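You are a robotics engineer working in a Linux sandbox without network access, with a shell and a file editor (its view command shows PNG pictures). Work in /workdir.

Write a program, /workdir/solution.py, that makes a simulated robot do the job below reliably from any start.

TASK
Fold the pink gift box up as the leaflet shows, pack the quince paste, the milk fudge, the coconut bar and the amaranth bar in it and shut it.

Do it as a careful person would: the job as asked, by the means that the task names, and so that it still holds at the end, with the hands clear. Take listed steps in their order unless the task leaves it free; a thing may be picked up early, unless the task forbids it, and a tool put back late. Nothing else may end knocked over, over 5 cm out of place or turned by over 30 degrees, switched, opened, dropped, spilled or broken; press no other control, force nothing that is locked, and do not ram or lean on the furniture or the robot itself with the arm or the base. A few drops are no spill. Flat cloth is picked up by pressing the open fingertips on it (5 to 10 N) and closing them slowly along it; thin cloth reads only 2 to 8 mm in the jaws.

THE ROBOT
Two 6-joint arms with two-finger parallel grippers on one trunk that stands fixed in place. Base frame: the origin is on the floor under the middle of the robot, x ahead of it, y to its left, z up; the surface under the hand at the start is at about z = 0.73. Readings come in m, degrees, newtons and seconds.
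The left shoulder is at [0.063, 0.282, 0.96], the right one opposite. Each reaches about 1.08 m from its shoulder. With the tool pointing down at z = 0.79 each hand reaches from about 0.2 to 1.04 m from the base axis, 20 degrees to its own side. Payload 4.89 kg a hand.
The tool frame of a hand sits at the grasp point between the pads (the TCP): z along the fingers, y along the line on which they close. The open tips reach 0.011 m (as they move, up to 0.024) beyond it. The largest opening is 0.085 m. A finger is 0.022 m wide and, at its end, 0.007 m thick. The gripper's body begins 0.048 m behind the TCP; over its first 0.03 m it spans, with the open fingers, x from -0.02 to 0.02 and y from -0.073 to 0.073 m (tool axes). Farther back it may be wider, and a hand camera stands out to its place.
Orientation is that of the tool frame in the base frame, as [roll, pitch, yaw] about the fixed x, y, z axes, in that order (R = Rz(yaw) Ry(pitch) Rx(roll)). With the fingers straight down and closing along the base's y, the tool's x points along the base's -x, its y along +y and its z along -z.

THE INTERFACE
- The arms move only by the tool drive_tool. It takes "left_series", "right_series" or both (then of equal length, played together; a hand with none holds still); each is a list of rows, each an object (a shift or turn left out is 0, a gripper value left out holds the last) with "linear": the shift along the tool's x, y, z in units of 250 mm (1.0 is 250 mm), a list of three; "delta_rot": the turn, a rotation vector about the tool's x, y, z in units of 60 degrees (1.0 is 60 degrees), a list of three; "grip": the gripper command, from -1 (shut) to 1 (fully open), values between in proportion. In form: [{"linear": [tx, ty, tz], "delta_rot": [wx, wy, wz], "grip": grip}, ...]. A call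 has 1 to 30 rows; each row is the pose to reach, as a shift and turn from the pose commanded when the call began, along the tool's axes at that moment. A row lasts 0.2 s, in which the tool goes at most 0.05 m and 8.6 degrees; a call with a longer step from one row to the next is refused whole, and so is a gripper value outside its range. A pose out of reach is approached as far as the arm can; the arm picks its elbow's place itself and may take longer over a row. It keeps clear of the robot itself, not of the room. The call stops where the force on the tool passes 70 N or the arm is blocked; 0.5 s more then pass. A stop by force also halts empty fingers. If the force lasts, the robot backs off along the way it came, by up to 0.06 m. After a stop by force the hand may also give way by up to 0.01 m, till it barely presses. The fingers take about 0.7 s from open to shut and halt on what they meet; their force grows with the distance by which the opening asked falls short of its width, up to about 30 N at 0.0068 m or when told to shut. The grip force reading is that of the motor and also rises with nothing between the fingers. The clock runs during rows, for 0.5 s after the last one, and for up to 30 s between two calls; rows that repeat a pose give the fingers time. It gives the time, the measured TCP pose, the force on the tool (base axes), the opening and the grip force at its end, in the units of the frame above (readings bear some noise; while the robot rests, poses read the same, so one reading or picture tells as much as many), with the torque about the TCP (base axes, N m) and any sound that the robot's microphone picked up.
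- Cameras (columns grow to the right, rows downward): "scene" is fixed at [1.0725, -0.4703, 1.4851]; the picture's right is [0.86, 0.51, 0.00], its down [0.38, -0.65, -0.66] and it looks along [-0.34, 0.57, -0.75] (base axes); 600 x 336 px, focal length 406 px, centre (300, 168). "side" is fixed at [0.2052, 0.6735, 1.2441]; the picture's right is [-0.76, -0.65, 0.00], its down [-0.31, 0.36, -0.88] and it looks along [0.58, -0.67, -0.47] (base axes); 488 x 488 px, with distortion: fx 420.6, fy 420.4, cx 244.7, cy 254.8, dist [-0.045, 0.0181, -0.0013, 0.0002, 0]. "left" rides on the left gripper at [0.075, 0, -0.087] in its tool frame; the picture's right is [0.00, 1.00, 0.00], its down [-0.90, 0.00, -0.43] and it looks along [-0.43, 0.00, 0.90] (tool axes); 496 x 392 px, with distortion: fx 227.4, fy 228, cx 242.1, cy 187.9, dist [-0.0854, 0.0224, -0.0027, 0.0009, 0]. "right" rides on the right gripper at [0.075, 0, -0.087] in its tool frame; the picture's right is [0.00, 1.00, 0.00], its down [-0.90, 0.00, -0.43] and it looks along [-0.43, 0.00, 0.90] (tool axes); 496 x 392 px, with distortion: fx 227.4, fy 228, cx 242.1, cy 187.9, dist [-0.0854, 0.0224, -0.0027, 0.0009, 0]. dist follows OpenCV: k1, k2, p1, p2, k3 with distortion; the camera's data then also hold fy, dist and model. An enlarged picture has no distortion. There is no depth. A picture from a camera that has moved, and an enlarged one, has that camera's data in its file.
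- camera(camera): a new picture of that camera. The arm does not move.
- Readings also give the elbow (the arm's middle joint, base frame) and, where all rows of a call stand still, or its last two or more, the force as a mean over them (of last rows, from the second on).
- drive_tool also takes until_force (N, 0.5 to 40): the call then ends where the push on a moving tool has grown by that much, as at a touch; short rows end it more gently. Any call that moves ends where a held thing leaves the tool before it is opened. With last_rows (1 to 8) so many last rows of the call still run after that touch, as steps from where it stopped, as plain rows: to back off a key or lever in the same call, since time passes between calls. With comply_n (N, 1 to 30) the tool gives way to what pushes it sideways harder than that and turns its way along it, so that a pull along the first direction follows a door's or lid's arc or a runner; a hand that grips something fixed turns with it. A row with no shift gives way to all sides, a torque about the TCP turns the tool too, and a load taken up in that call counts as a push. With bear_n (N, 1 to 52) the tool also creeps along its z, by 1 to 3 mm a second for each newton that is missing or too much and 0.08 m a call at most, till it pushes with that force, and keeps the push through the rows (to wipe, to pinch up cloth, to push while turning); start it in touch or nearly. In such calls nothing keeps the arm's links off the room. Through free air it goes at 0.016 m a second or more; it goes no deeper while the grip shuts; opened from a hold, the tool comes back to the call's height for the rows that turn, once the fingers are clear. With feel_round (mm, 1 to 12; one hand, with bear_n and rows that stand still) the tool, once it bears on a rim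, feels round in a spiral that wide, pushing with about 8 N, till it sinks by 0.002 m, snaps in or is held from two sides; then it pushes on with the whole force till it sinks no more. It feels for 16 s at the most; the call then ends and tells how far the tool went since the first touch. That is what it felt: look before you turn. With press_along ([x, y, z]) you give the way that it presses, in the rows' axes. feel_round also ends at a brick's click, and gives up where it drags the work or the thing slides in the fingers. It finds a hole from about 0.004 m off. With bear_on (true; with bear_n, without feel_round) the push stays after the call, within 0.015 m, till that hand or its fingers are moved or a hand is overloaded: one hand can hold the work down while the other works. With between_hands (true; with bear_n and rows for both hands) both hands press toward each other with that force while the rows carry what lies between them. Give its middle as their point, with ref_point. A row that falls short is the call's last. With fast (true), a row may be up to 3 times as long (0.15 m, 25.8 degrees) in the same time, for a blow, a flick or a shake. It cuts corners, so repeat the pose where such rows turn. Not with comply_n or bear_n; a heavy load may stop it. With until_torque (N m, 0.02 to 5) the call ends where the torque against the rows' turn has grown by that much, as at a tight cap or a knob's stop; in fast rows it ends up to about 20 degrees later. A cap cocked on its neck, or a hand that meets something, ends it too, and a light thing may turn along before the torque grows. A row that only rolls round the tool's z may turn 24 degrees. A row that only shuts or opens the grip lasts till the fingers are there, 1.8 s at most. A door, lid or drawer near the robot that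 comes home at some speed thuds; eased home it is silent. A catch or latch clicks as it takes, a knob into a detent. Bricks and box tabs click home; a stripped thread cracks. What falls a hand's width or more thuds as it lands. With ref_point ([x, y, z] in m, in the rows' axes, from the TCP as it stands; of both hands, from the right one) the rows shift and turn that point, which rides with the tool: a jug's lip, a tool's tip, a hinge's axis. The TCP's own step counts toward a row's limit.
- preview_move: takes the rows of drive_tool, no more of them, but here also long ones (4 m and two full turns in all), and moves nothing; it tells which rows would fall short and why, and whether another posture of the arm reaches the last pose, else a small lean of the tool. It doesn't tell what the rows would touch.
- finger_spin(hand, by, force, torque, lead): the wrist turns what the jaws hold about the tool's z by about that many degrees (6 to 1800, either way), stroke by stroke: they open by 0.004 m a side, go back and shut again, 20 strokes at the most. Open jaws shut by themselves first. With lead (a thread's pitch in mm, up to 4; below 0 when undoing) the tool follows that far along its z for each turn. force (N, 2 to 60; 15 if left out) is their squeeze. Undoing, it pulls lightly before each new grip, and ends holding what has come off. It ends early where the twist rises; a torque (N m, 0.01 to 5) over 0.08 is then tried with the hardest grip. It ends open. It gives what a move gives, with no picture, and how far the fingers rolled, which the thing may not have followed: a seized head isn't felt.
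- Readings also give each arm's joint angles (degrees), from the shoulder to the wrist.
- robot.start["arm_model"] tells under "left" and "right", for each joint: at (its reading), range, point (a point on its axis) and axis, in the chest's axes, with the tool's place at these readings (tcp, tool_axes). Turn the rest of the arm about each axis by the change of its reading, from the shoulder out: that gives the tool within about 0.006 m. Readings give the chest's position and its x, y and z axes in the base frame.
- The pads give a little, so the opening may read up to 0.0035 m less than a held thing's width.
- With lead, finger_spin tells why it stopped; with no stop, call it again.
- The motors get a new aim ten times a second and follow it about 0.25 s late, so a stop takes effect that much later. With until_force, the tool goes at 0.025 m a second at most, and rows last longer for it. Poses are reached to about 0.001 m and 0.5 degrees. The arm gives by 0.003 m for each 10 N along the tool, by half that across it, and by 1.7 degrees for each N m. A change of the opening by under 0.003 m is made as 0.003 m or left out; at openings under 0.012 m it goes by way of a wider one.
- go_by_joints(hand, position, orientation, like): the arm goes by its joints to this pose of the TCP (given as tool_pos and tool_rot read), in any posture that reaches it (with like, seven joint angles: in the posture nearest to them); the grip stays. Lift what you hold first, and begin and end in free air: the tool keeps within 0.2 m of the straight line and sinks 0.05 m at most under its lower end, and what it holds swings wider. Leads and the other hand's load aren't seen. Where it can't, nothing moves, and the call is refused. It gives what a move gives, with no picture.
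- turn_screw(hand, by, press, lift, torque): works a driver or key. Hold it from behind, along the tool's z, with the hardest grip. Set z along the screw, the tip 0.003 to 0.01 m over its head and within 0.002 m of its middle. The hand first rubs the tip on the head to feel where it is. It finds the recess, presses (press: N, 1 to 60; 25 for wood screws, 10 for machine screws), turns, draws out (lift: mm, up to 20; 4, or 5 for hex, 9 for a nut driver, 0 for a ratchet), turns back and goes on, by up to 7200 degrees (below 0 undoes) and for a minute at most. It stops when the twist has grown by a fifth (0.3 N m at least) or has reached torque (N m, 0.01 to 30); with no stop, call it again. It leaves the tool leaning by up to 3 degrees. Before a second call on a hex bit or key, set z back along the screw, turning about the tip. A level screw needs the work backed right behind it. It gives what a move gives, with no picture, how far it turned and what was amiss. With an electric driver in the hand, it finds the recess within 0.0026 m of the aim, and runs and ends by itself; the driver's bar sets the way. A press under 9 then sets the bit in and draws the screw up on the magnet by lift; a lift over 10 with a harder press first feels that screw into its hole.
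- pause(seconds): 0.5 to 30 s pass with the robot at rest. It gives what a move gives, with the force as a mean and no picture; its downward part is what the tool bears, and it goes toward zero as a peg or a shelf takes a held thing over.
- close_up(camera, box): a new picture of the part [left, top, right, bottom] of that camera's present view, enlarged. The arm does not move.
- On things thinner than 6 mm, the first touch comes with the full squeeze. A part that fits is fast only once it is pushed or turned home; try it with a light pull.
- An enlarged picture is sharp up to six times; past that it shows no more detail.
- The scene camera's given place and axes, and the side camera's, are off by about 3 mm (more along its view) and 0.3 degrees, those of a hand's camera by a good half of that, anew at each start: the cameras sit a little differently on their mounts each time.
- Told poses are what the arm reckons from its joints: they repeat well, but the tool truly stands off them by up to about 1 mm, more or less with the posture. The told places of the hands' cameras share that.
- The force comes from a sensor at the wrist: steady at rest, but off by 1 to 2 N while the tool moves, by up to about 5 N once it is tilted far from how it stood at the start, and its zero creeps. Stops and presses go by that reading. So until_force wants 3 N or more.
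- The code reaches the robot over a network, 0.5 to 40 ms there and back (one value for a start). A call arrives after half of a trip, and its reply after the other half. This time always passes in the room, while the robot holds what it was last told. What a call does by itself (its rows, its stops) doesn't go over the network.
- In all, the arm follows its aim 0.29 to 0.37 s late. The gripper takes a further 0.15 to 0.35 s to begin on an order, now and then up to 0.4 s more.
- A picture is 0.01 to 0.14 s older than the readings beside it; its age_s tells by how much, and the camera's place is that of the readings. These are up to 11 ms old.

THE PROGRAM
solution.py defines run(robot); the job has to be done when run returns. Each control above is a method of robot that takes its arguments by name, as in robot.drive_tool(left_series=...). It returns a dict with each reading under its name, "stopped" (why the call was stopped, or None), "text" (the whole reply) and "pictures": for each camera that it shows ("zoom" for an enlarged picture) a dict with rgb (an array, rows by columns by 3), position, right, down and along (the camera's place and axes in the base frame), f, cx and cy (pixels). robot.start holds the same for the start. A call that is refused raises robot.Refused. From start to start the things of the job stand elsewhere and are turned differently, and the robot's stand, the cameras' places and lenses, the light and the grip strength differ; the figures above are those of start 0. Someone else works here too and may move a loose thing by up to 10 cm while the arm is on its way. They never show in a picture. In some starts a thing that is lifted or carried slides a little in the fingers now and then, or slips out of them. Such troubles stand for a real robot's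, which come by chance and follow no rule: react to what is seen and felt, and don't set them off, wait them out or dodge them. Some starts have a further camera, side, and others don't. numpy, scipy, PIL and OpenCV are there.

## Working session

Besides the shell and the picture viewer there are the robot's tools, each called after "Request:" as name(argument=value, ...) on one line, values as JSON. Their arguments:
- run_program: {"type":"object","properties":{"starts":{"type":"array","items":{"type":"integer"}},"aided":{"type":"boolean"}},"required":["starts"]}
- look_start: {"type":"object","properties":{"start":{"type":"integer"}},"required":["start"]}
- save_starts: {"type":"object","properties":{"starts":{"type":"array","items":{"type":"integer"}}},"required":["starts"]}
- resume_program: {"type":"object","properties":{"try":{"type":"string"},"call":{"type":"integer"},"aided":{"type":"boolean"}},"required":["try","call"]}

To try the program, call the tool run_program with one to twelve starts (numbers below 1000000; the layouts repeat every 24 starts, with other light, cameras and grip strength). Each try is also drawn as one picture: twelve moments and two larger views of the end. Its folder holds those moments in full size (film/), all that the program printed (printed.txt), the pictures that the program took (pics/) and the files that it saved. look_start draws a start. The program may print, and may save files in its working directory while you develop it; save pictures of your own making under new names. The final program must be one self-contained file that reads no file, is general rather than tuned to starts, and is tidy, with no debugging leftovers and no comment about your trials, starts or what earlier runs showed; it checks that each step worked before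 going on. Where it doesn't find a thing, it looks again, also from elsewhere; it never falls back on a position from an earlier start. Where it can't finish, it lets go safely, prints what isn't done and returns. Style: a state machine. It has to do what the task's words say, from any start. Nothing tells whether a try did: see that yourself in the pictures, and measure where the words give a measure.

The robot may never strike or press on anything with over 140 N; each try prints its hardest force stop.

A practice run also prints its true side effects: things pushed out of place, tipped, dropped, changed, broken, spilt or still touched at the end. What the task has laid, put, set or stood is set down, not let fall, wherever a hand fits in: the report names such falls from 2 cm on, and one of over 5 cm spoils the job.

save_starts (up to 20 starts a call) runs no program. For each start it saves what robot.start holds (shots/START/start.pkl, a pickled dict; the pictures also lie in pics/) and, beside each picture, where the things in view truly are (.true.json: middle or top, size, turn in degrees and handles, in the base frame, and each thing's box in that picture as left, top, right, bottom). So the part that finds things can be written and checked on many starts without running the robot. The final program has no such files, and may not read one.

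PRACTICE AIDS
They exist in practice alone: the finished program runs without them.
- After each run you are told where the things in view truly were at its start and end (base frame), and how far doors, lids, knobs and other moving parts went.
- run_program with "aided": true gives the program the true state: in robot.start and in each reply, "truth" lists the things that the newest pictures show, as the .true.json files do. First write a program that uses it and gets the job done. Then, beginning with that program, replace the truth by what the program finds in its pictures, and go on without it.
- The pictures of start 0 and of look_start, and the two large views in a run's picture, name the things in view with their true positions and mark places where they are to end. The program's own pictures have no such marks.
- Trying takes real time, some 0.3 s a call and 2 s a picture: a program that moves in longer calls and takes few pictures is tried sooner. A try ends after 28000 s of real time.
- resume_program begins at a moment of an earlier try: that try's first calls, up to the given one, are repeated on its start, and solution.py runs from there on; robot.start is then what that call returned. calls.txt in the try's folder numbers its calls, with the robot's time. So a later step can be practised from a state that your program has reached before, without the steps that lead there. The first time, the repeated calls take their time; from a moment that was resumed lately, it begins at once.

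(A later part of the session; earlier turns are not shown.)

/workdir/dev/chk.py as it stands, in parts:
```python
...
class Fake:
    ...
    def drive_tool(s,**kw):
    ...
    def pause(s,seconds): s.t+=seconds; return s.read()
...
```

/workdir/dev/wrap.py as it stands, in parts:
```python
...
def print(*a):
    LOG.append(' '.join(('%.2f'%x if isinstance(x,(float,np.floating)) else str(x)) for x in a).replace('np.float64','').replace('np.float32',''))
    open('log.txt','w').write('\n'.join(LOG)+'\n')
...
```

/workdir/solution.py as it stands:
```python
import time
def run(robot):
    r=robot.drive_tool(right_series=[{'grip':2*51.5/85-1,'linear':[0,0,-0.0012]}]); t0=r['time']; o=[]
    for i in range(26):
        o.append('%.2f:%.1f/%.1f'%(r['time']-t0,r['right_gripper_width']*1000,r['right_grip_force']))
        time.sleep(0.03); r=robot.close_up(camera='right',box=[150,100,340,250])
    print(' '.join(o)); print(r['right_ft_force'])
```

Request:
resume_program(try="120_start234", call=266)

```text
start 234: the program crashed; ended at 476 s after 2 calls; force stops 0; side effects: sweet fudge broken; sweet fudge is still touched; picture: runs/132_start234/film.png
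truly, at the start (base frame, m): pink gift box middle [0.732, -0.067, 0.731], turned -70.0 degrees; quince paste middle [0.734, 0.242, 0.739], turned 145.0 degrees; pink gift box inside top [0.736, -0.065, 0.732], turned -70.0 degrees; milk fudge middle [0.777, -0.282, 0.74], turned -82.0 degrees; coconut bar middle [0.928, -0.288, 0.739], turned 93.0 degrees; amaranth bar middle [0.947, 0.146, 0.739], turned 27.0 degrees; pink gift box left inner wall middle [0.674, 0.091, 0.731], turned to 0.0 degrees (shut 90.0, open 0.0); brass wing nut middle [0.79, 0.397, 0.83], turned -90.0 degrees; pink gift box left wall top middle [0.684, 0.065, 0.731], turned to 0.0 degrees (shut 90.0, open 0.0); pink gift box left outer wall middle [0.693, 0.038, 0.731], turned to -0.0 degrees (shut 90.0, open 0.0); pink gift box left back ear middle [0.768, 0.06, 0.731], turned to 0.0 degrees (shut 90.0, open 0.0); pink gift box left front ear middle [0.622, 0.006, 0.731], turned to -0.0 degrees (shut 90.0, open 0.0); mill bridge middle [0.79, 0.461, 0.819], turned -90.0 degrees; pink gift box right front ear middle [0.696, -0.194, 0.731], turned to -0.0 degrees (shut 90.0, open 0.0); new grinding disc middle [0.87, 0.321, 0.742], turned -90.0 degrees; pink gift box left lid wing middle [0.849, 0.079, 0.731], turned to 0.0 degrees (shut 90.0, open 0.0)
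truly, at the end (base frame, m): pink gift box middle [0.635, 0.026, 0.731], turned -90.0 degrees; quince paste middle [0.657, 0.061, 0.741], turned 89.0 degrees; pink gift box inside top [0.639, 0.026, 0.732], turned -90.0 degrees; milk fudge middle [0.896, -0.203, 0.739], turned 0.0 degrees; coconut bar middle [0.928, -0.288, 0.739], turned 93.0 degrees; amaranth bar middle [0.691, 0.312, 0.739], turned 94.0 degrees; pink gift box left lid wing middle [0.693, 0.122, 0.837], turned to 0.0 degrees (shut 90.0, open 0.0); pink gift box left wall top middle [0.636, 0.109, 0.783], turned to 90.0 degrees (shut 90.0, open 0.0); pink gift box left outer wall middle [0.636, 0.112, 0.757], turned to 89.5 degrees (shut 90.0, open 0.0); pink gift box tuck flap middle [0.696, 0.025, 0.91], turned to 1.0 degrees (shut 90.0, open 0.0); pink gift box left inner wall middle [0.636, 0.107, 0.757], turned to 90.3 degrees (shut 90.0, open 0.0); pink gift box lid middle [0.692, 0.025, 0.835], turned to -2.4 degrees (shut 90.0, open 0.0); brass wing nut middle [0.79, 0.397, 0.83], turned -90.0 degrees; pink gift box right lid wing middle [0.692, -0.071, 0.837], turned to 0.0 degrees (shut 90.0, open 0.0); pink gift box right back ear middle [0.666, -0.058, 0.756], turned to 89.5 degrees (shut 90.0, open 0.0); pink gift box back wall middle [0.689, 0.025, 0.757], turned to 89.3 degrees (shut 90.0, open 0.0)
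truly, parts that move: pink gift box left inner wall turns from 90 (shut) to 0 (open) degrees: 0 at the start, 0 to 90.3 on the way, 90.3 at the end; pink gift box left wall top turns from 90 (shut) to 0 (open) degrees: 0 at the start, 0 to 90 on the way, 90 at the end; pink gift box left outer wall turns from 90 (shut) to 0 (open) degrees: -0 at the start, -0 to 89.5 on the way, 89.5 at the end; pink gift box left back ear turns from 90 (shut) to 0 (open) degrees: 0 at the start, 0 to 0 on the way, 0 at the end; pink gift box left front ear turns from 90 (shut) to 0 (open) degrees: -0 at the start, -0 to -0 on the way, -0 at the end; pink gift box right front ear turns from 90 (shut) to 0 (open) degrees: -0 at the start, -0 to -0 on the way, -0 at the end; pink gift box left lid wing turns from 90 (shut) to 0 (open) degrees: 0 at the start, 0 to 0 on the way, 0 at the end; pink gift box tuck flap turns from 90 (shut) to 0 (open) degrees: 1 at the start, 1 to 1 on the way, 1 at the end
Traceback (most recent call last):
  File "solution.py", line 5, in run
    o.append('%.2f:%.1f/%.1f'%(r['time']-t0,r['right_gripper_width']*1000,r['right_grip_force']))
                               ~^^^^^^^^
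KeyError: 'time'
```

```bash
cd /workdir; cat > dev/sq2.py <<'E'
def run(robot):
    def go(w,n,z=0,x=0,y=0): return robot.drive_tool(right_series=[{'grip':2*w/85-1,'linear':[x/250,y/250,z/250]}]*n)
    def seq(ws): return robot.drive_tool(right_series=[{'grip':2*w/85-1} for w in ws])
    size=58.
    for name,N in PLAN:
        o=[]
        for n in range(N):
            r=V[name](go,seq,size); e='*' if r['stopped'] else ''; r=robot.pause(seconds=0.5)
            w,f=r['right_gripper_width']*1000,r['right_grip_force']; o.append('%s%.1f/%.1f'%(e,w,f))
            go(size+10,2)
            if f<1.5: size=w; break
        print(name,*o)
        if size<38: break
def plain(pre,d):
    def f(go,seq,size): go(size+pre+3.5,2); go(size+pre,3); return go(size-d,12)
    return f
def steps(*ds):
    def f(go,seq,size): go(size+7,2); go(size+3.3,3); return seq([size-d for d in ds]+[size-ds[-1]]*9)
    return f
V={'near':plain(0.5,6.5),'plain':plain(4,6.5),'far':plain(14,6.5),'steps':steps(-0.2,3.1,6.4),'slow':steps(-0.2,-0.2,-0.2,3.1,3.1,6.4),'near5':plain(0.5,5)}
E
(cat dev/sq2.py; echo "PLAN=[('near',8),('steps',6),('far',5),('plain',5)]") > solution.py
```

```text
(no output)
```

Request:
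resume_program(try="120_start234", call=266)

```text
start 234: the program ran to its end; ended at 609 s after 80 calls; force stops 0; side effects: sweet fudge broken; picture: runs/133_start234/film.png
truly, at the start (base frame, m): pink gift box middle [0.732, -0.067, 0.731], turned -70.0 degrees; quince paste middle [0.734, 0.242, 0.739], turned 145.0 degrees; pink gift box inside top [0.736, -0.065, 0.732], turned -70.0 degrees; milk fudge middle [0.777, -0.282, 0.74], turned -82.0 degrees; coconut bar middle [0.928, -0.288, 0.739], turned 93.0 degrees; amaranth bar middle [0.947, 0.146, 0.739], turned 27.0 degrees; pink gift box left inner wall middle [0.674, 0.091, 0.731], turned to 0.0 degrees (shut 90.0, open 0.0); brass wing nut middle [0.79, 0.397, 0.83], turned -90.0 degrees; pink gift box left wall top middle [0.684, 0.065, 0.731], turned to 0.0 degrees (shut 90.0, open 0.0); pink gift box left outer wall middle [0.693, 0.038, 0.731], turned to -0.0 degrees (shut 90.0, open 0.0); pink gift box left back ear middle [0.768, 0.06, 0.731], turned to 0.0 degrees (shut 90.0, open 0.0); pink gift box left front ear middle [0.622, 0.006, 0.731], turned to -0.0 degrees (shut 90.0, open 0.0); mill bridge middle [0.79, 0.461, 0.819], turned -90.0 degrees; pink gift box right front ear middle [0.696, -0.194, 0.731], turned to -0.0 degrees (shut 90.0, open 0.0); new grinding disc middle [0.87, 0.321, 0.742], turned -90.0 degrees; pink gift box left lid wing middle [0.849, 0.079, 0.731], turned to 0.0 degrees (shut 90.0, open 0.0)
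truly, at the end (base frame, m): pink gift box middle [0.635, 0.026, 0.731], turned -90.0 degrees; quince paste middle [0.657, 0.061, 0.741], turned 89.0 degrees; pink gift box inside top [0.639, 0.026, 0.732], turned -90.0 degrees; milk fudge middle [0.895, -0.205, 0.739], turned 0.0 degrees; coconut bar middle [0.928, -0.288, 0.739], turned 93.0 degrees; amaranth bar middle [0.691, 0.312, 0.739], turned 94.0 degrees; pink gift box left lid wing middle [0.693, 0.122, 0.837], turned to 0.0 degrees (shut 90.0, open 0.0); pink gift box left wall top middle [0.636, 0.109, 0.783], turned to 90.0 degrees (shut 90.0, open 0.0); pink gift box left outer wall middle [0.636, 0.112, 0.757], turned to 89.5 degrees (shut 90.0, open 0.0); pink gift box tuck flap middle [0.696, 0.025, 0.91], turned to 1.0 degrees (shut 90.0, open 0.0); pink gift box left inner wall middle [0.636, 0.107, 0.757], turned to 90.3 degrees (shut 90.0, open 0.0); pink gift box lid middle [0.692, 0.025, 0.835], turned to -2.4 degrees (shut 90.0, open 0.0); brass wing nut middle [0.79, 0.397, 0.83], turned -90.0 degrees; pink gift box right lid wing middle [0.692, -0.071, 0.837], turned to 0.0 degrees (shut 90.0, open 0.0); pink gift box right back ear middle [0.666, -0.058, 0.756], turned to 89.5 degrees (shut 90.0, open 0.0); pink gift box back wall middle [0.689, 0.025, 0.757], turned to 89.3 degrees (shut 90.0, open 0.0)
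truly, parts that move: pink gift box left inner wall turns from 90 (shut) to 0 (open) degrees: 0 at the start, 0 to 90.3 on the way, 90.3 at the end; pink gift box left wall top turns from 90 (shut) to 0 (open) degrees: 0 at the start, 0 to 90 on the way, 90 at the end; pink gift box left outer wall turns from 90 (shut) to 0 (open) degrees: -0 at the start, -0 to 89.5 on the way, 89.5 at the end; pink gift box left back ear turns from 90 (shut) to 0 (open) degrees: 0 at the start, 0 to 0 on the way, 0 at the end; pink gift box left front ear turns from 90 (shut) to 0 (open) degrees: -0 at the start, -0 to -0 on the way, -0 at the end; pink gift box right front ear turns from 90 (shut) to 0 (open) degrees: -0 at the start, -0 to -0 on the way, -0 at the end; pink gift box left lid wing turns from 90 (shut) to 0 (open) degrees: 0 at the start, 0 to 0 on the way, 0 at the end; pink gift box tuck flap turns from 90 (shut) to 0 (open) degrees: 1 at the start, 1 to 1 on the way, 1 at the end
near *51.7/3.6 52.5/2.8 51.7/4.1 52.1/2.5 *52.1/0.0
steps *46.0/0.9
far 42.4/14.7 42.4/13.8 42.4/14.6 42.4/14.2 42.4/13.5
plain 42.0/13.8 42.0/14.2 42.0/13.7 42.0/14.6 42.0/13.7
```

```bash
cd /workdir; (cat dev/sq2.py; cat <<'E'
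def shifted(z,f):
    done=[]
    def g(go,seq,size):
        if not done: go(size+10,3,z); done.append(1)
        return f(go,seq,size)
    return g
V.update(low=shifted(2.7,plain(4,6.5)),low5=plain(4,5.0),mid=shifted(-1.4,plain(4,6.5)),high=shifted(-1.3,plain(4,6.5)))
PLAN=[('low',8),('low5',6),('mid',6),('high',4)]
E
) > solution.py
```

```text
(no output)
```

Request:
resume_program(try="120_start234", call=266)

```text
start 234: the program ran to its end; ended at 606 s after 78 calls; force stops 0; side effects: sweet fudge broken; picture: runs/134_start234/film.png
truly, at the start (base frame, m): pink gift box middle [0.732, -0.067, 0.731], turned -70.0 degrees; quince paste middle [0.734, 0.242, 0.739], turned 145.0 degrees; pink gift box inside top [0.736, -0.065, 0.732], turned -70.0 degrees; milk fudge middle [0.777, -0.282, 0.74], turned -82.0 degrees; coconut bar middle [0.928, -0.288, 0.739], turned 93.0 degrees; amaranth bar middle [0.947, 0.146, 0.739], turned 27.0 degrees; pink gift box left inner wall middle [0.674, 0.091, 0.731], turned to 0.0 degrees (shut 90.0, open 0.0); brass wing nut middle [0.79, 0.397, 0.83], turned -90.0 degrees; pink gift box left wall top middle [0.684, 0.065, 0.731], turned to 0.0 degrees (shut 90.0, open 0.0); pink gift box left outer wall middle [0.693, 0.038, 0.731], turned to -0.0 degrees (shut 90.0, open 0.0); pink gift box left back ear middle [0.768, 0.06, 0.731], turned to 0.0 degrees (shut 90.0, open 0.0); pink gift box left front ear middle [0.622, 0.006, 0.731], turned to -0.0 degrees (shut 90.0, open 0.0); mill bridge middle [0.79, 0.461, 0.819], turned -90.0 degrees; pink gift box right front ear middle [0.696, -0.194, 0.731], turned to -0.0 degrees (shut 90.0, open 0.0); new grinding disc middle [0.87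, 0.321, 0.742], turned -90.0 degrees; pink gift box left lid wing middle [0.849, 0.079, 0.731], turned to 0.0 degrees (shut 90.0, open 0.0)
truly, at the end (base frame, m): pink gift box middle [0.635, 0.026, 0.731], turned -90.0 degrees; quince paste middle [0.657, 0.061, 0.741], turned 89.0 degrees; pink gift box inside top [0.639, 0.026, 0.732], turned -90.0 degrees; milk fudge middle [0.895, -0.204, 0.739], turned 0.0 degrees; coconut bar middle [0.928, -0.288, 0.739], turned 93.0 degrees; amaranth bar middle [0.691, 0.312, 0.739], turned 94.0 degrees; pink gift box left lid wing middle [0.693, 0.122, 0.837], turned to 0.0 degrees (shut 90.0, open 0.0); pink gift box left wall top middle [0.636, 0.109, 0.783], turned to 90.0 degrees (shut 90.0, open 0.0); pink gift box left outer wall middle [0.636, 0.112, 0.757], turned to 89.5 degrees (shut 90.0, open 0.0); pink gift box tuck flap middle [0.696, 0.025, 0.91], turned to 1.0 degrees (shut 90.0, open 0.0); pink gift box left inner wall middle [0.636, 0.107, 0.757], turned to 90.3 degrees (shut 90.0, open 0.0); pink gift box lid middle [0.692, 0.025, 0.835], turned to -2.4 degrees (shut 90.0, open 0.0); brass wing nut middle [0.79, 0.397, 0.83], turned -90.0 degrees; pink gift box right lid wing middle [0.692, -0.071, 0.837], turned to 0.0 degrees (shut 90.0, open 0.0); pink gift box right back ear middle [0.666, -0.058, 0.756], turned to 89.5 degrees (shut 90.0, open 0.0); pink gift box back wall middle [0.689, 0.025, 0.757], turned to 89.3 degrees (shut 90.0, open 0.0)
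truly, parts that move: pink gift box left inner wall turns from 90 (shut) to 0 (open) degrees: 0 at the start, 0 to 90.3 on the way, 90.3 at the end; pink gift box left wall top turns from 90 (shut) to 0 (open) degrees: 0 at the start, 0 to 90 on the way, 90 at the end; pink gift box left outer wall turns from 90 (shut) to 0 (open) degrees: -0 at the start, -0 to 89.5 on the way, 89.5 at the end; pink gift box left back ear turns from 90 (shut) to 0 (open) degrees: 0 at the start, 0 to 0 on the way, 0 at the end; pink gift box left front ear turns from 90 (shut) to 0 (open) degrees: -0 at the start, -0 to -0 on the way, -0 at the end; pink gift box right front ear turns from 90 (shut) to 0 (open) degrees: -0 at the start, -0 to -0 on the way, -0 at the end; pink gift box left lid wing turns from 90 (shut) to 0 (open) degrees: 0 at the start, 0 to 0 on the way, 0 at the end; pink gift box tuck flap turns from 90 (shut) to 0 (open) degrees: 1 at the start, 1 to 1 on the way, 1 at the end
low 53.6/8.6 53.6/9.9 53.6/9.9 *51.7/0.1
low5 *47.3/0.2
mid 43.7/13.1 43.7/13.2 43.7/15.2 43.7/14.9 43.7/14.6 43.7/13.8
high 43.7/15.5 43.7/12.9 43.7/13.5 43.7/13.9
```

```bash
cd /workdir; (cat dev/sq2.py; cat <<'E'
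_run=run
def run(robot):
    g=2*72/85-1
    robot.drive_tool(right_series=[{'grip':g,'delta_rot':[0,7/60,0]},{'grip':g,'delta_rot':[0,14/60,0]}],ref_point=[0,0,0.0185])
    r=robot.drive_tool(right_series=[{'grip':g,'linear':[0,0,4.6/250]}]*3); print(r['right_tool_pos'],r['right_tool_rot'],r['right_ft_force'])
    _run(robot)
V.update(low5=plain(4,5.0))
PLAN=[('plain',14),('low5',8)]
E
) > solution.py
```

```text
(no output)
```

Request:
resume_program(try="120_start234", call=266)

```text
start 234: the program ran to its end; ended at 508 s after 22 calls; force stops 0; side effects: sweet fudge broken; picture: runs/135_start234/film.png
truly, at the start (base frame, m): pink gift box middle [0.732, -0.067, 0.731], turned -70.0 degrees; quince paste middle [0.734, 0.242, 0.739], turned 145.0 degrees; pink gift box inside top [0.736, -0.065, 0.732], turned -70.0 degrees; milk fudge middle [0.777, -0.282, 0.74], turned -82.0 degrees; coconut bar middle [0.928, -0.288, 0.739], turned 93.0 degrees; amaranth bar middle [0.947, 0.146, 0.739], turned 27.0 degrees; pink gift box left inner wall middle [0.674, 0.091, 0.731], turned to 0.0 degrees (shut 90.0, open 0.0); brass wing nut middle [0.79, 0.397, 0.83], turned -90.0 degrees; pink gift box left wall top middle [0.684, 0.065, 0.731], turned to 0.0 degrees (shut 90.0, open 0.0); pink gift box left outer wall middle [0.693, 0.038, 0.731], turned to -0.0 degrees (shut 90.0, open 0.0); pink gift box left back ear middle [0.768, 0.06, 0.731], turned to 0.0 degrees (shut 90.0, open 0.0); pink gift box left front ear middle [0.622, 0.006, 0.731], turned to -0.0 degrees (shut 90.0, open 0.0); mill bridge middle [0.79, 0.461, 0.819], turned -90.0 degrees; pink gift box right front ear middle [0.696, -0.194, 0.731], turned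 to -0.0 degrees (shut 90.0, open 0.0); new grinding disc middle [0.87, 0.321, 0.742], turned -90.0 degrees; pink gift box left lid wing middle [0.849, 0.079, 0.731], turned to 0.0 degrees (shut 90.0, open 0.0)
truly, at the end (base frame, m): pink gift box middle [0.635, 0.026, 0.731], turned -90.0 degrees; quince paste middle [0.657, 0.061, 0.741], turned 89.0 degrees; pink gift box inside top [0.639, 0.026, 0.732], turned -90.0 degrees; milk fudge middle [0.895, -0.203, 0.739], turned 0.0 degrees; coconut bar middle [0.928, -0.288, 0.739], turned 93.0 degrees; amaranth bar middle [0.691, 0.312, 0.739], turned 94.0 degrees; pink gift box left lid wing middle [0.693, 0.122, 0.837], turned to 0.0 degrees (shut 90.0, open 0.0); pink gift box left wall top middle [0.636, 0.109, 0.783], turned to 90.0 degrees (shut 90.0, open 0.0); pink gift box left outer wall middle [0.636, 0.112, 0.757], turned to 89.5 degrees (shut 90.0, open 0.0); pink gift box tuck flap middle [0.696, 0.025, 0.91], turned to 1.0 degrees (shut 90.0, open 0.0); pink gift box left inner wall middle [0.636, 0.107, 0.757], turned to 90.3 degrees (shut 90.0, open 0.0); pink gift box lid middle [0.692, 0.025, 0.835], turned to -2.4 degrees (shut 90.0, open 0.0); brass wing nut middle [0.79, 0.397, 0.83], turned -90.0 degrees; pink gift box right lid wing middle [0.692, -0.071, 0.837], turned to 0.0 degrees (shut 90.0, open 0.0); pink gift box back wall middle [0.689, 0.025, 0.757], turned to 89.3 degrees (shut 90.0, open 0.0); pink gift box right back ear middle [0.666, -0.058, 0.756], turned to 89.5 degrees (shut 90.0, open 0.0)
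truly, parts that move: pink gift box left inner wall turns from 90 (shut) to 0 (open) degrees: 0 at the start, 0 to 90.3 on the way, 90.3 at the end; pink gift box left wall top turns from 90 (shut) to 0 (open) degrees: 0 at the start, 0 to 90 on the way, 90 at the end; pink gift box left outer wall turns from 90 (shut) to 0 (open) degrees: -0 at the start, -0 to 89.5 on the way, 89.5 at the end; pink gift box left back ear turns from 90 (shut) to 0 (open) degrees: 0 at the start, 0 to 0 on the way, 0 at the end; pink gift box left front ear turns from 90 (shut) to 0 (open) degrees: -0 at the start, -0 to -0 on the way, -0 at the end; pink gift box right front ear turns from 90 (shut) to 0 (open) degrees: -0 at the start, -0 to -0 on the way, -0 at the end; pink gift box left lid wing turns from 90 (shut) to 0 (open) degrees: 0 at the start, 0 to 0 on the way, 0 at the end; pink gift box tuck flap turns from 90 (shut) to 0 (open) degrees: 1 at the start, 1 to 1 on the way, 1 at the end
[0.895, -0.2029, 0.7516] [-179.9, 6.2, 90.3] [-0.1, -0.6, 0.1]
plain 53.6/9.6 53.6/10.2 *52.1/0.1
low5 *47.3/1.1
```

```bash
cd /workdir && cp final_v2.py solution.py && md5sum solution.py final_v2.py && cat src/[a-g]_*.py | md5sum && wc -l solution.py src/*.py
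```

```text
e924188bc36f3075da4bc4dadbb547c8  solution.py
e924188bc36f3075da4bc4dadbb547c8  final_v2.py
e924188bc36f3075da4bc4dadbb547c8  -
  1820 solution.py
   237 src/a_core.py
    74 src/b_card.py
   276 src/c_vision.py
   133 src/d_scene.py
   334 src/e_folds.py
   216 src/f_moves.py
   550 src/g_job.py
  3640 total
```

```bash
cd /workdir && cat src/f_moves.py
```

```text
# -------- Moving the blank --------------------------------------------------------------------------------------------

# The blank is folded with its front wall over the table's near edge, where a finger can get under the card.
OVERHANG_Y, INLAND_Y = 21, 64
BLANK_MIDDLE = np.array([0.0, 45.0, 0.0])
DRAG_LEAN = (14, -40, -40)
DRAG_SPOTS = ((172, 28), (172, -28), (112, 25), (108, -76), (108, 76), (100, 172), (42, 230), (42, -80))
# Round the box the hands come low in these rectangles; a sweet behind it would be awkward to fetch.
HAND_ZONES = ((-232, 232, -60, 122), (55, 220, 212, 270), (-160, 160, 0, 420))


def footprint(frame, *bounds):
    """Base-frame points round a rectangle of a frame."""
    return frame.to_base(edge_points(rectangle(*bounds))[0])


def choose_site(table):
    """The place on the near edge that has most room either side, as the hand nearer to it sees it."""
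    room = table.grid.gauge(table.behind_edge & ~table.bare)
    yaw = -90 - math.degrees(math.atan(table.edge[0]))
    sites = [BoxFrame((np.polyval(table.edge, y) + OVERHANG_Y / 1000, y, TABLE_HEIGHT), yaw, 1 if y < 0.025 else -1)
             for y in np.arange(-0.15, 0.151, 0.005)]
    return max(sites, key=lambda site: min(room(footprint(site, -285, 285, 0, 215)), 50) - abs(site.origin[1]))


def drag_plan(box, site):
    """The poses through which the blank is dragged. Large turns are made where it lies well on the table."""
    angle = wrapped(site.yaw - box.yaw)
    count = max(1, math.ceil(abs(angle) / 50))
    poses = [box]
    for stage in range(1, count):
        yaw = box.yaw + angle * stage / count
        poses.append(BoxFrame(site.to_base((0, 135, 0)) - turn(UP, yaw) @ BLANK_MIDDLE / 1000, yaw))
    return poses + [site.facing(1)]


def between(first, last, share):
    """The blank's pose part of the way through a drag."""
    yaw = first.yaw + wrapped(last.yaw - first.yaw) * share
    middle = first.to_base(BLANK_MIDDLE) * (1 - share) + last.to_base(BLANK_MIDDLE) * share
    return BoxFrame(middle - turn(UP, yaw) @ BLANK_MIDDLE / 1000, yaw)


def swept_outlines(poses):
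    """The ground that the blank passes over."""
    return [outline for first, last in zip(poses, poses[1:]) for share in np.linspace(0, 1, 15)
            for outline in folded(between(first, last, share), {}, OUTLINES).values()]


def drag_holds(arms, table, first, last, flat):
    """Where each hand is to press for a drag: on small outer panels that lie flat, as far apart as can be."""
    middle = BoxFrame(first.origin, -90 - wrapped(last.yaw - first.yaw) / 2)
    spots = np.array([(side * x, y, 0.0) for x, y in DRAG_SPOTS for side in (1, -1) if flat or x > 150])
    starts, ends = first.to_base(spots), last.to_base(spots)
    near_edge = np.minimum(table.inland(starts), table.inland(ends)) < 25
    holds, faults = {}, {}
    for frame in (middle, middle.mirror()):
        holds[frame.worker] = [BoxFrame(start, frame.yaw, frame.side).corner((0, 0, 0), DRAG_LEAN) for start in starts]
        stretch = np.array([arms.stretch(frame.worker, hold) for hold in holds[frame.worker]])
        faults[frame.worker] = (stretch > ARM_REACH - 0.02) | near_edge
    crossed = np.minimum(starts[:, None, 1] - starts[:, 1], ends[:, None, 1] - ends[:, 1]) < 0.17
    span = np.linalg.norm(spots[:, None] - spots, axis=2) * ~(crossed | faults["left"][:, None] | faults["right"])
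    if not span.any():
        raise Setback("the blank is out of reach")
    return {hand: holds[hand][index] for hand, index in zip(HANDS, np.unravel_index(span.argmax(), span.shape))}


def hover(arms, holds, height):
    arms.fly({hand: [(position + UP * height / 1000, axes, 0)] for hand, (position, axes, _) in holds.items()})


def drag_blank(arms, holds, first, last):
    """Both hands press on the blank and slide it from one pose to the other."""
    hover(arms, holds, 6)
    pressing = {"bear_n": 10, "press_along": (attitude(*DRAG_LEAN).T @ DOWN).tolist()}
    arms.move({hand: [(*arms.aim[hand], None)] * 8 for hand in HANDS}, **pressing)
    arms.settle(*HANDS)
    poses = [between(first, last, share) for share in np.linspace(0, 1, 17)[1:]]
    arms.move({hand: [(pose.to_base(first.from_base(position)), pose.axes @ first.axes.T @ axes, None)
                      for pose in poses] for hand, (position, axes) in arms.aim.items()}, **pressing)
    arms.lift_off(*HANDS)
    arms.fly({hand: [arms.raised(hand, 50)] for hand in HANDS})


# -------- Moving the sweets -------------------------------------------------------------------------------------------

FINGER_ROOM, JAW_STEP = 12, 3.1
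# How far (mm) the jaws close past each sweet's length or width: a steady hold that leaves no dent.
SQUASH = {"quince paste": {SWEET_LENGTH: 4.8, SWEET_WIDTH: 3.6}, "milk fudge": {SWEET_LENGTH: 6.5, SWEET_WIDTH: 4.5},
          "coconut bar": {SWEET_LENGTH: 2.9, SWEET_WIDTH: 2.6}, "amaranth bar": {SWEET_LENGTH: 6.5, SWEET_WIDTH: 4.8}}
LEAST_SQUEEZE = 0.4
BACK_ROW, FRONT_ROW, SLOT_X = 24.5, -16.5, 35
# For the back row the hand leans further, away from the standing lid.
PACKING_TILTS = (20, 6)


class Grip(BoxFrame):
    """A way to take a sweet, by its ends or across. The jaws close along X; the hand leans toward its camera, at -Y."""

    def __init__(self, origin, yaw, hand, span, tilt):
        super().__init__(origin, yaw)
        self.hand, self.span, self.tilt = hand, span, tilt

    def at(self, height, width=None):
        """The waypoint with the jaws this far open, or holding the sweet."""
        return *self.tips((0, 0, height + 8), (self.tilt, -90, -90), width or self.span)[:2], width

    def open_at(self, height):
        return self.at(height, self.span + 2 * FINGER_ROOM)

    def moved(self, origin, yaw):
        return Grip(origin, yaw, self.hand, self.span, self.tilt)

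    def leaning(self, tilt):
        return Grip(self.origin, self.yaw, self.hand, self.span, tilt)

    def fingers(self):
        return footprint(self, -self.span / 2 - FINGER_ROOM - 8, self.span / 2 + FINGER_ROOM + 8, -16, 13)

    def body(self):
        """The ground under the knuckles and the camera."""
        return np.vstack([footprint(self, -73, 73, -25 - self.tilt, 20),
                          footprint(self, -22, 22, -100 - 2 * self.tilt, 0)])

    def sweep(self):
        """The ground under them while the camera turns toward the robot."""
        return np.vstack([self.moved(self.origin, yaw).body() for yaw in np.linspace(self.yaw, -90, 7)])


def grips_on(sweet, hands, tilts, spans=(SWEET_LENGTH, SWEET_WIDTH)):
    """The grips on a sweet that do not have the camera on the far side."""
    yaws = [(wrapped(sweet.yaw + 90 * (span < SWEET_LENGTH) + half + 90) - 90, span)
            for span in spans for half in (0, 180)]
    return [Grip(sweet.origin, yaw, hand, span, tilt)
            for yaw, span in yaws if abs(yaw + 90) < 105 for hand in hands for tilt in tilts]


def way_round(grip, spots, yaw):
    """Places and yaws from a grip to other spots, in two legs that keep toward the table's free near edge."""
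    corners = np.where(spots[..., :1] > grip.origin[0], spots, grip.origin)
    corners[..., 0] = np.minimum(spots[..., 0], grip.origin[0])
    places = [*np.linspace(grip.origin, corners, 6)[1:], *np.linspace(corners, spots, 6)[1:]]
    return list(zip(places, np.linspace(grip.yaw, yaw, 11)[1:]))


def holding(arms, hand):
    """Whether something is between the pads. The motor's reading is noisy, so a low one is taken again."""
    if arms.squeeze(hand) < LEAST_SQUEEZE:
        arms.wait(0.5)
    return arms.squeeze(hand) >= LEAST_SQUEEZE


def close_on_sweet(arms, grip, name):
    """Takes the sweet, keeping still until the jaws have settled; tells whether it is held."""
    arms.fly({grip.hand: [grip.open_at(0)]}, stride=16)
    position, axes, _ = grip.at(0)
    arms.move({grip.hand: [(position, axes, grip.span + 4)] * 3})
    for further in (0, JAW_STEP):
        arms.move({grip.hand: [(position, axes, grip.span - SQUASH[name][grip.span] - further)] * 12})
        arms.wait(0.5)
        if holding(arms, grip.hand):
            return True
    return False


def carry(arms, hand, way, **options):
    """Moves a sweet along a way, and stops if it slips out."""
    def watch():
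        if not holding(arms, hand):
            raise Setback("the sweet has slipped out of the fingers")

    arms.fly({hand: way}, watch=watch, **options)
    watch()


def set_down(arms, grip):
    """Sets the sweet on the table. If it seems to be gone, the fingers open just clear of where it may lie."""
    height = 0.5 if holding(arms, grip.hand) else 16
    arms.fly({grip.hand: [grip.at(height)]}, stride=14)
    arms.move({grip.hand: [grip.open_at(height)] * 2})
    arms.fly({grip.hand: [grip.open_at(90)]})


def put_back(arms, grip, way):
    """Goes back along the way of a sweet and sets it down where it was taken."""
    arms.settle(grip.hand)
    nearest = np.argmin([np.linalg.norm(waypoint[0] - arms.aim[grip.hand][0]) for waypoint in way])
    arms.fly({grip.hand: way[:max(nearest, 1)][::-1]})
    set_down(arms, grip)


def in_box(grip, box, x, y, z, roll=0):
    """A waypoint for a hand with a sweet. Rolling it keeps its knuckles off the side wall."""
    position, axes, _ = box.tips((x, y, z), (grip.tilt, -90, -90), SWEET_LENGTH)
    tips, rolled = box.to_base((x, y, z)), turn(box.axes[:, 1], -roll * box.side)
    return tips + rolled @ (position - tips), rolled @ axes, None


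def way_to_box(grip, box, row):
    """Low over the table and well outside the wing, then in over the side wall."""
    x, y, _ = box.from_base(grip.origin)
    side = math.copysign(1, x)
    stations = (side * max(abs(x), 225), y, 40), (side * 225, -10, 45), (side * 160, -15, 80), (SLOT_X, row - 15, 82, 6)
    return [grip.at(30), *(in_box(grip, box, *station) for station in stations)]


def way_into_box(grip, box, row, floor):
    return [in_box(grip, box, SLOT_X, row, z, 11) for z in (50, floor + 14.2)]


def release_in_box(arms, grip, box, row):
    arms.grip(grip.hand, SWEET_LENGTH + 5)
    arms.fly({grip.hand: [in_box(grip, box, 28, row - 5, 60, 11),
                          box.tips((SLOT_X, -5, 125), (6, -90, -90), SWEET_LENGTH + 5)]})
```

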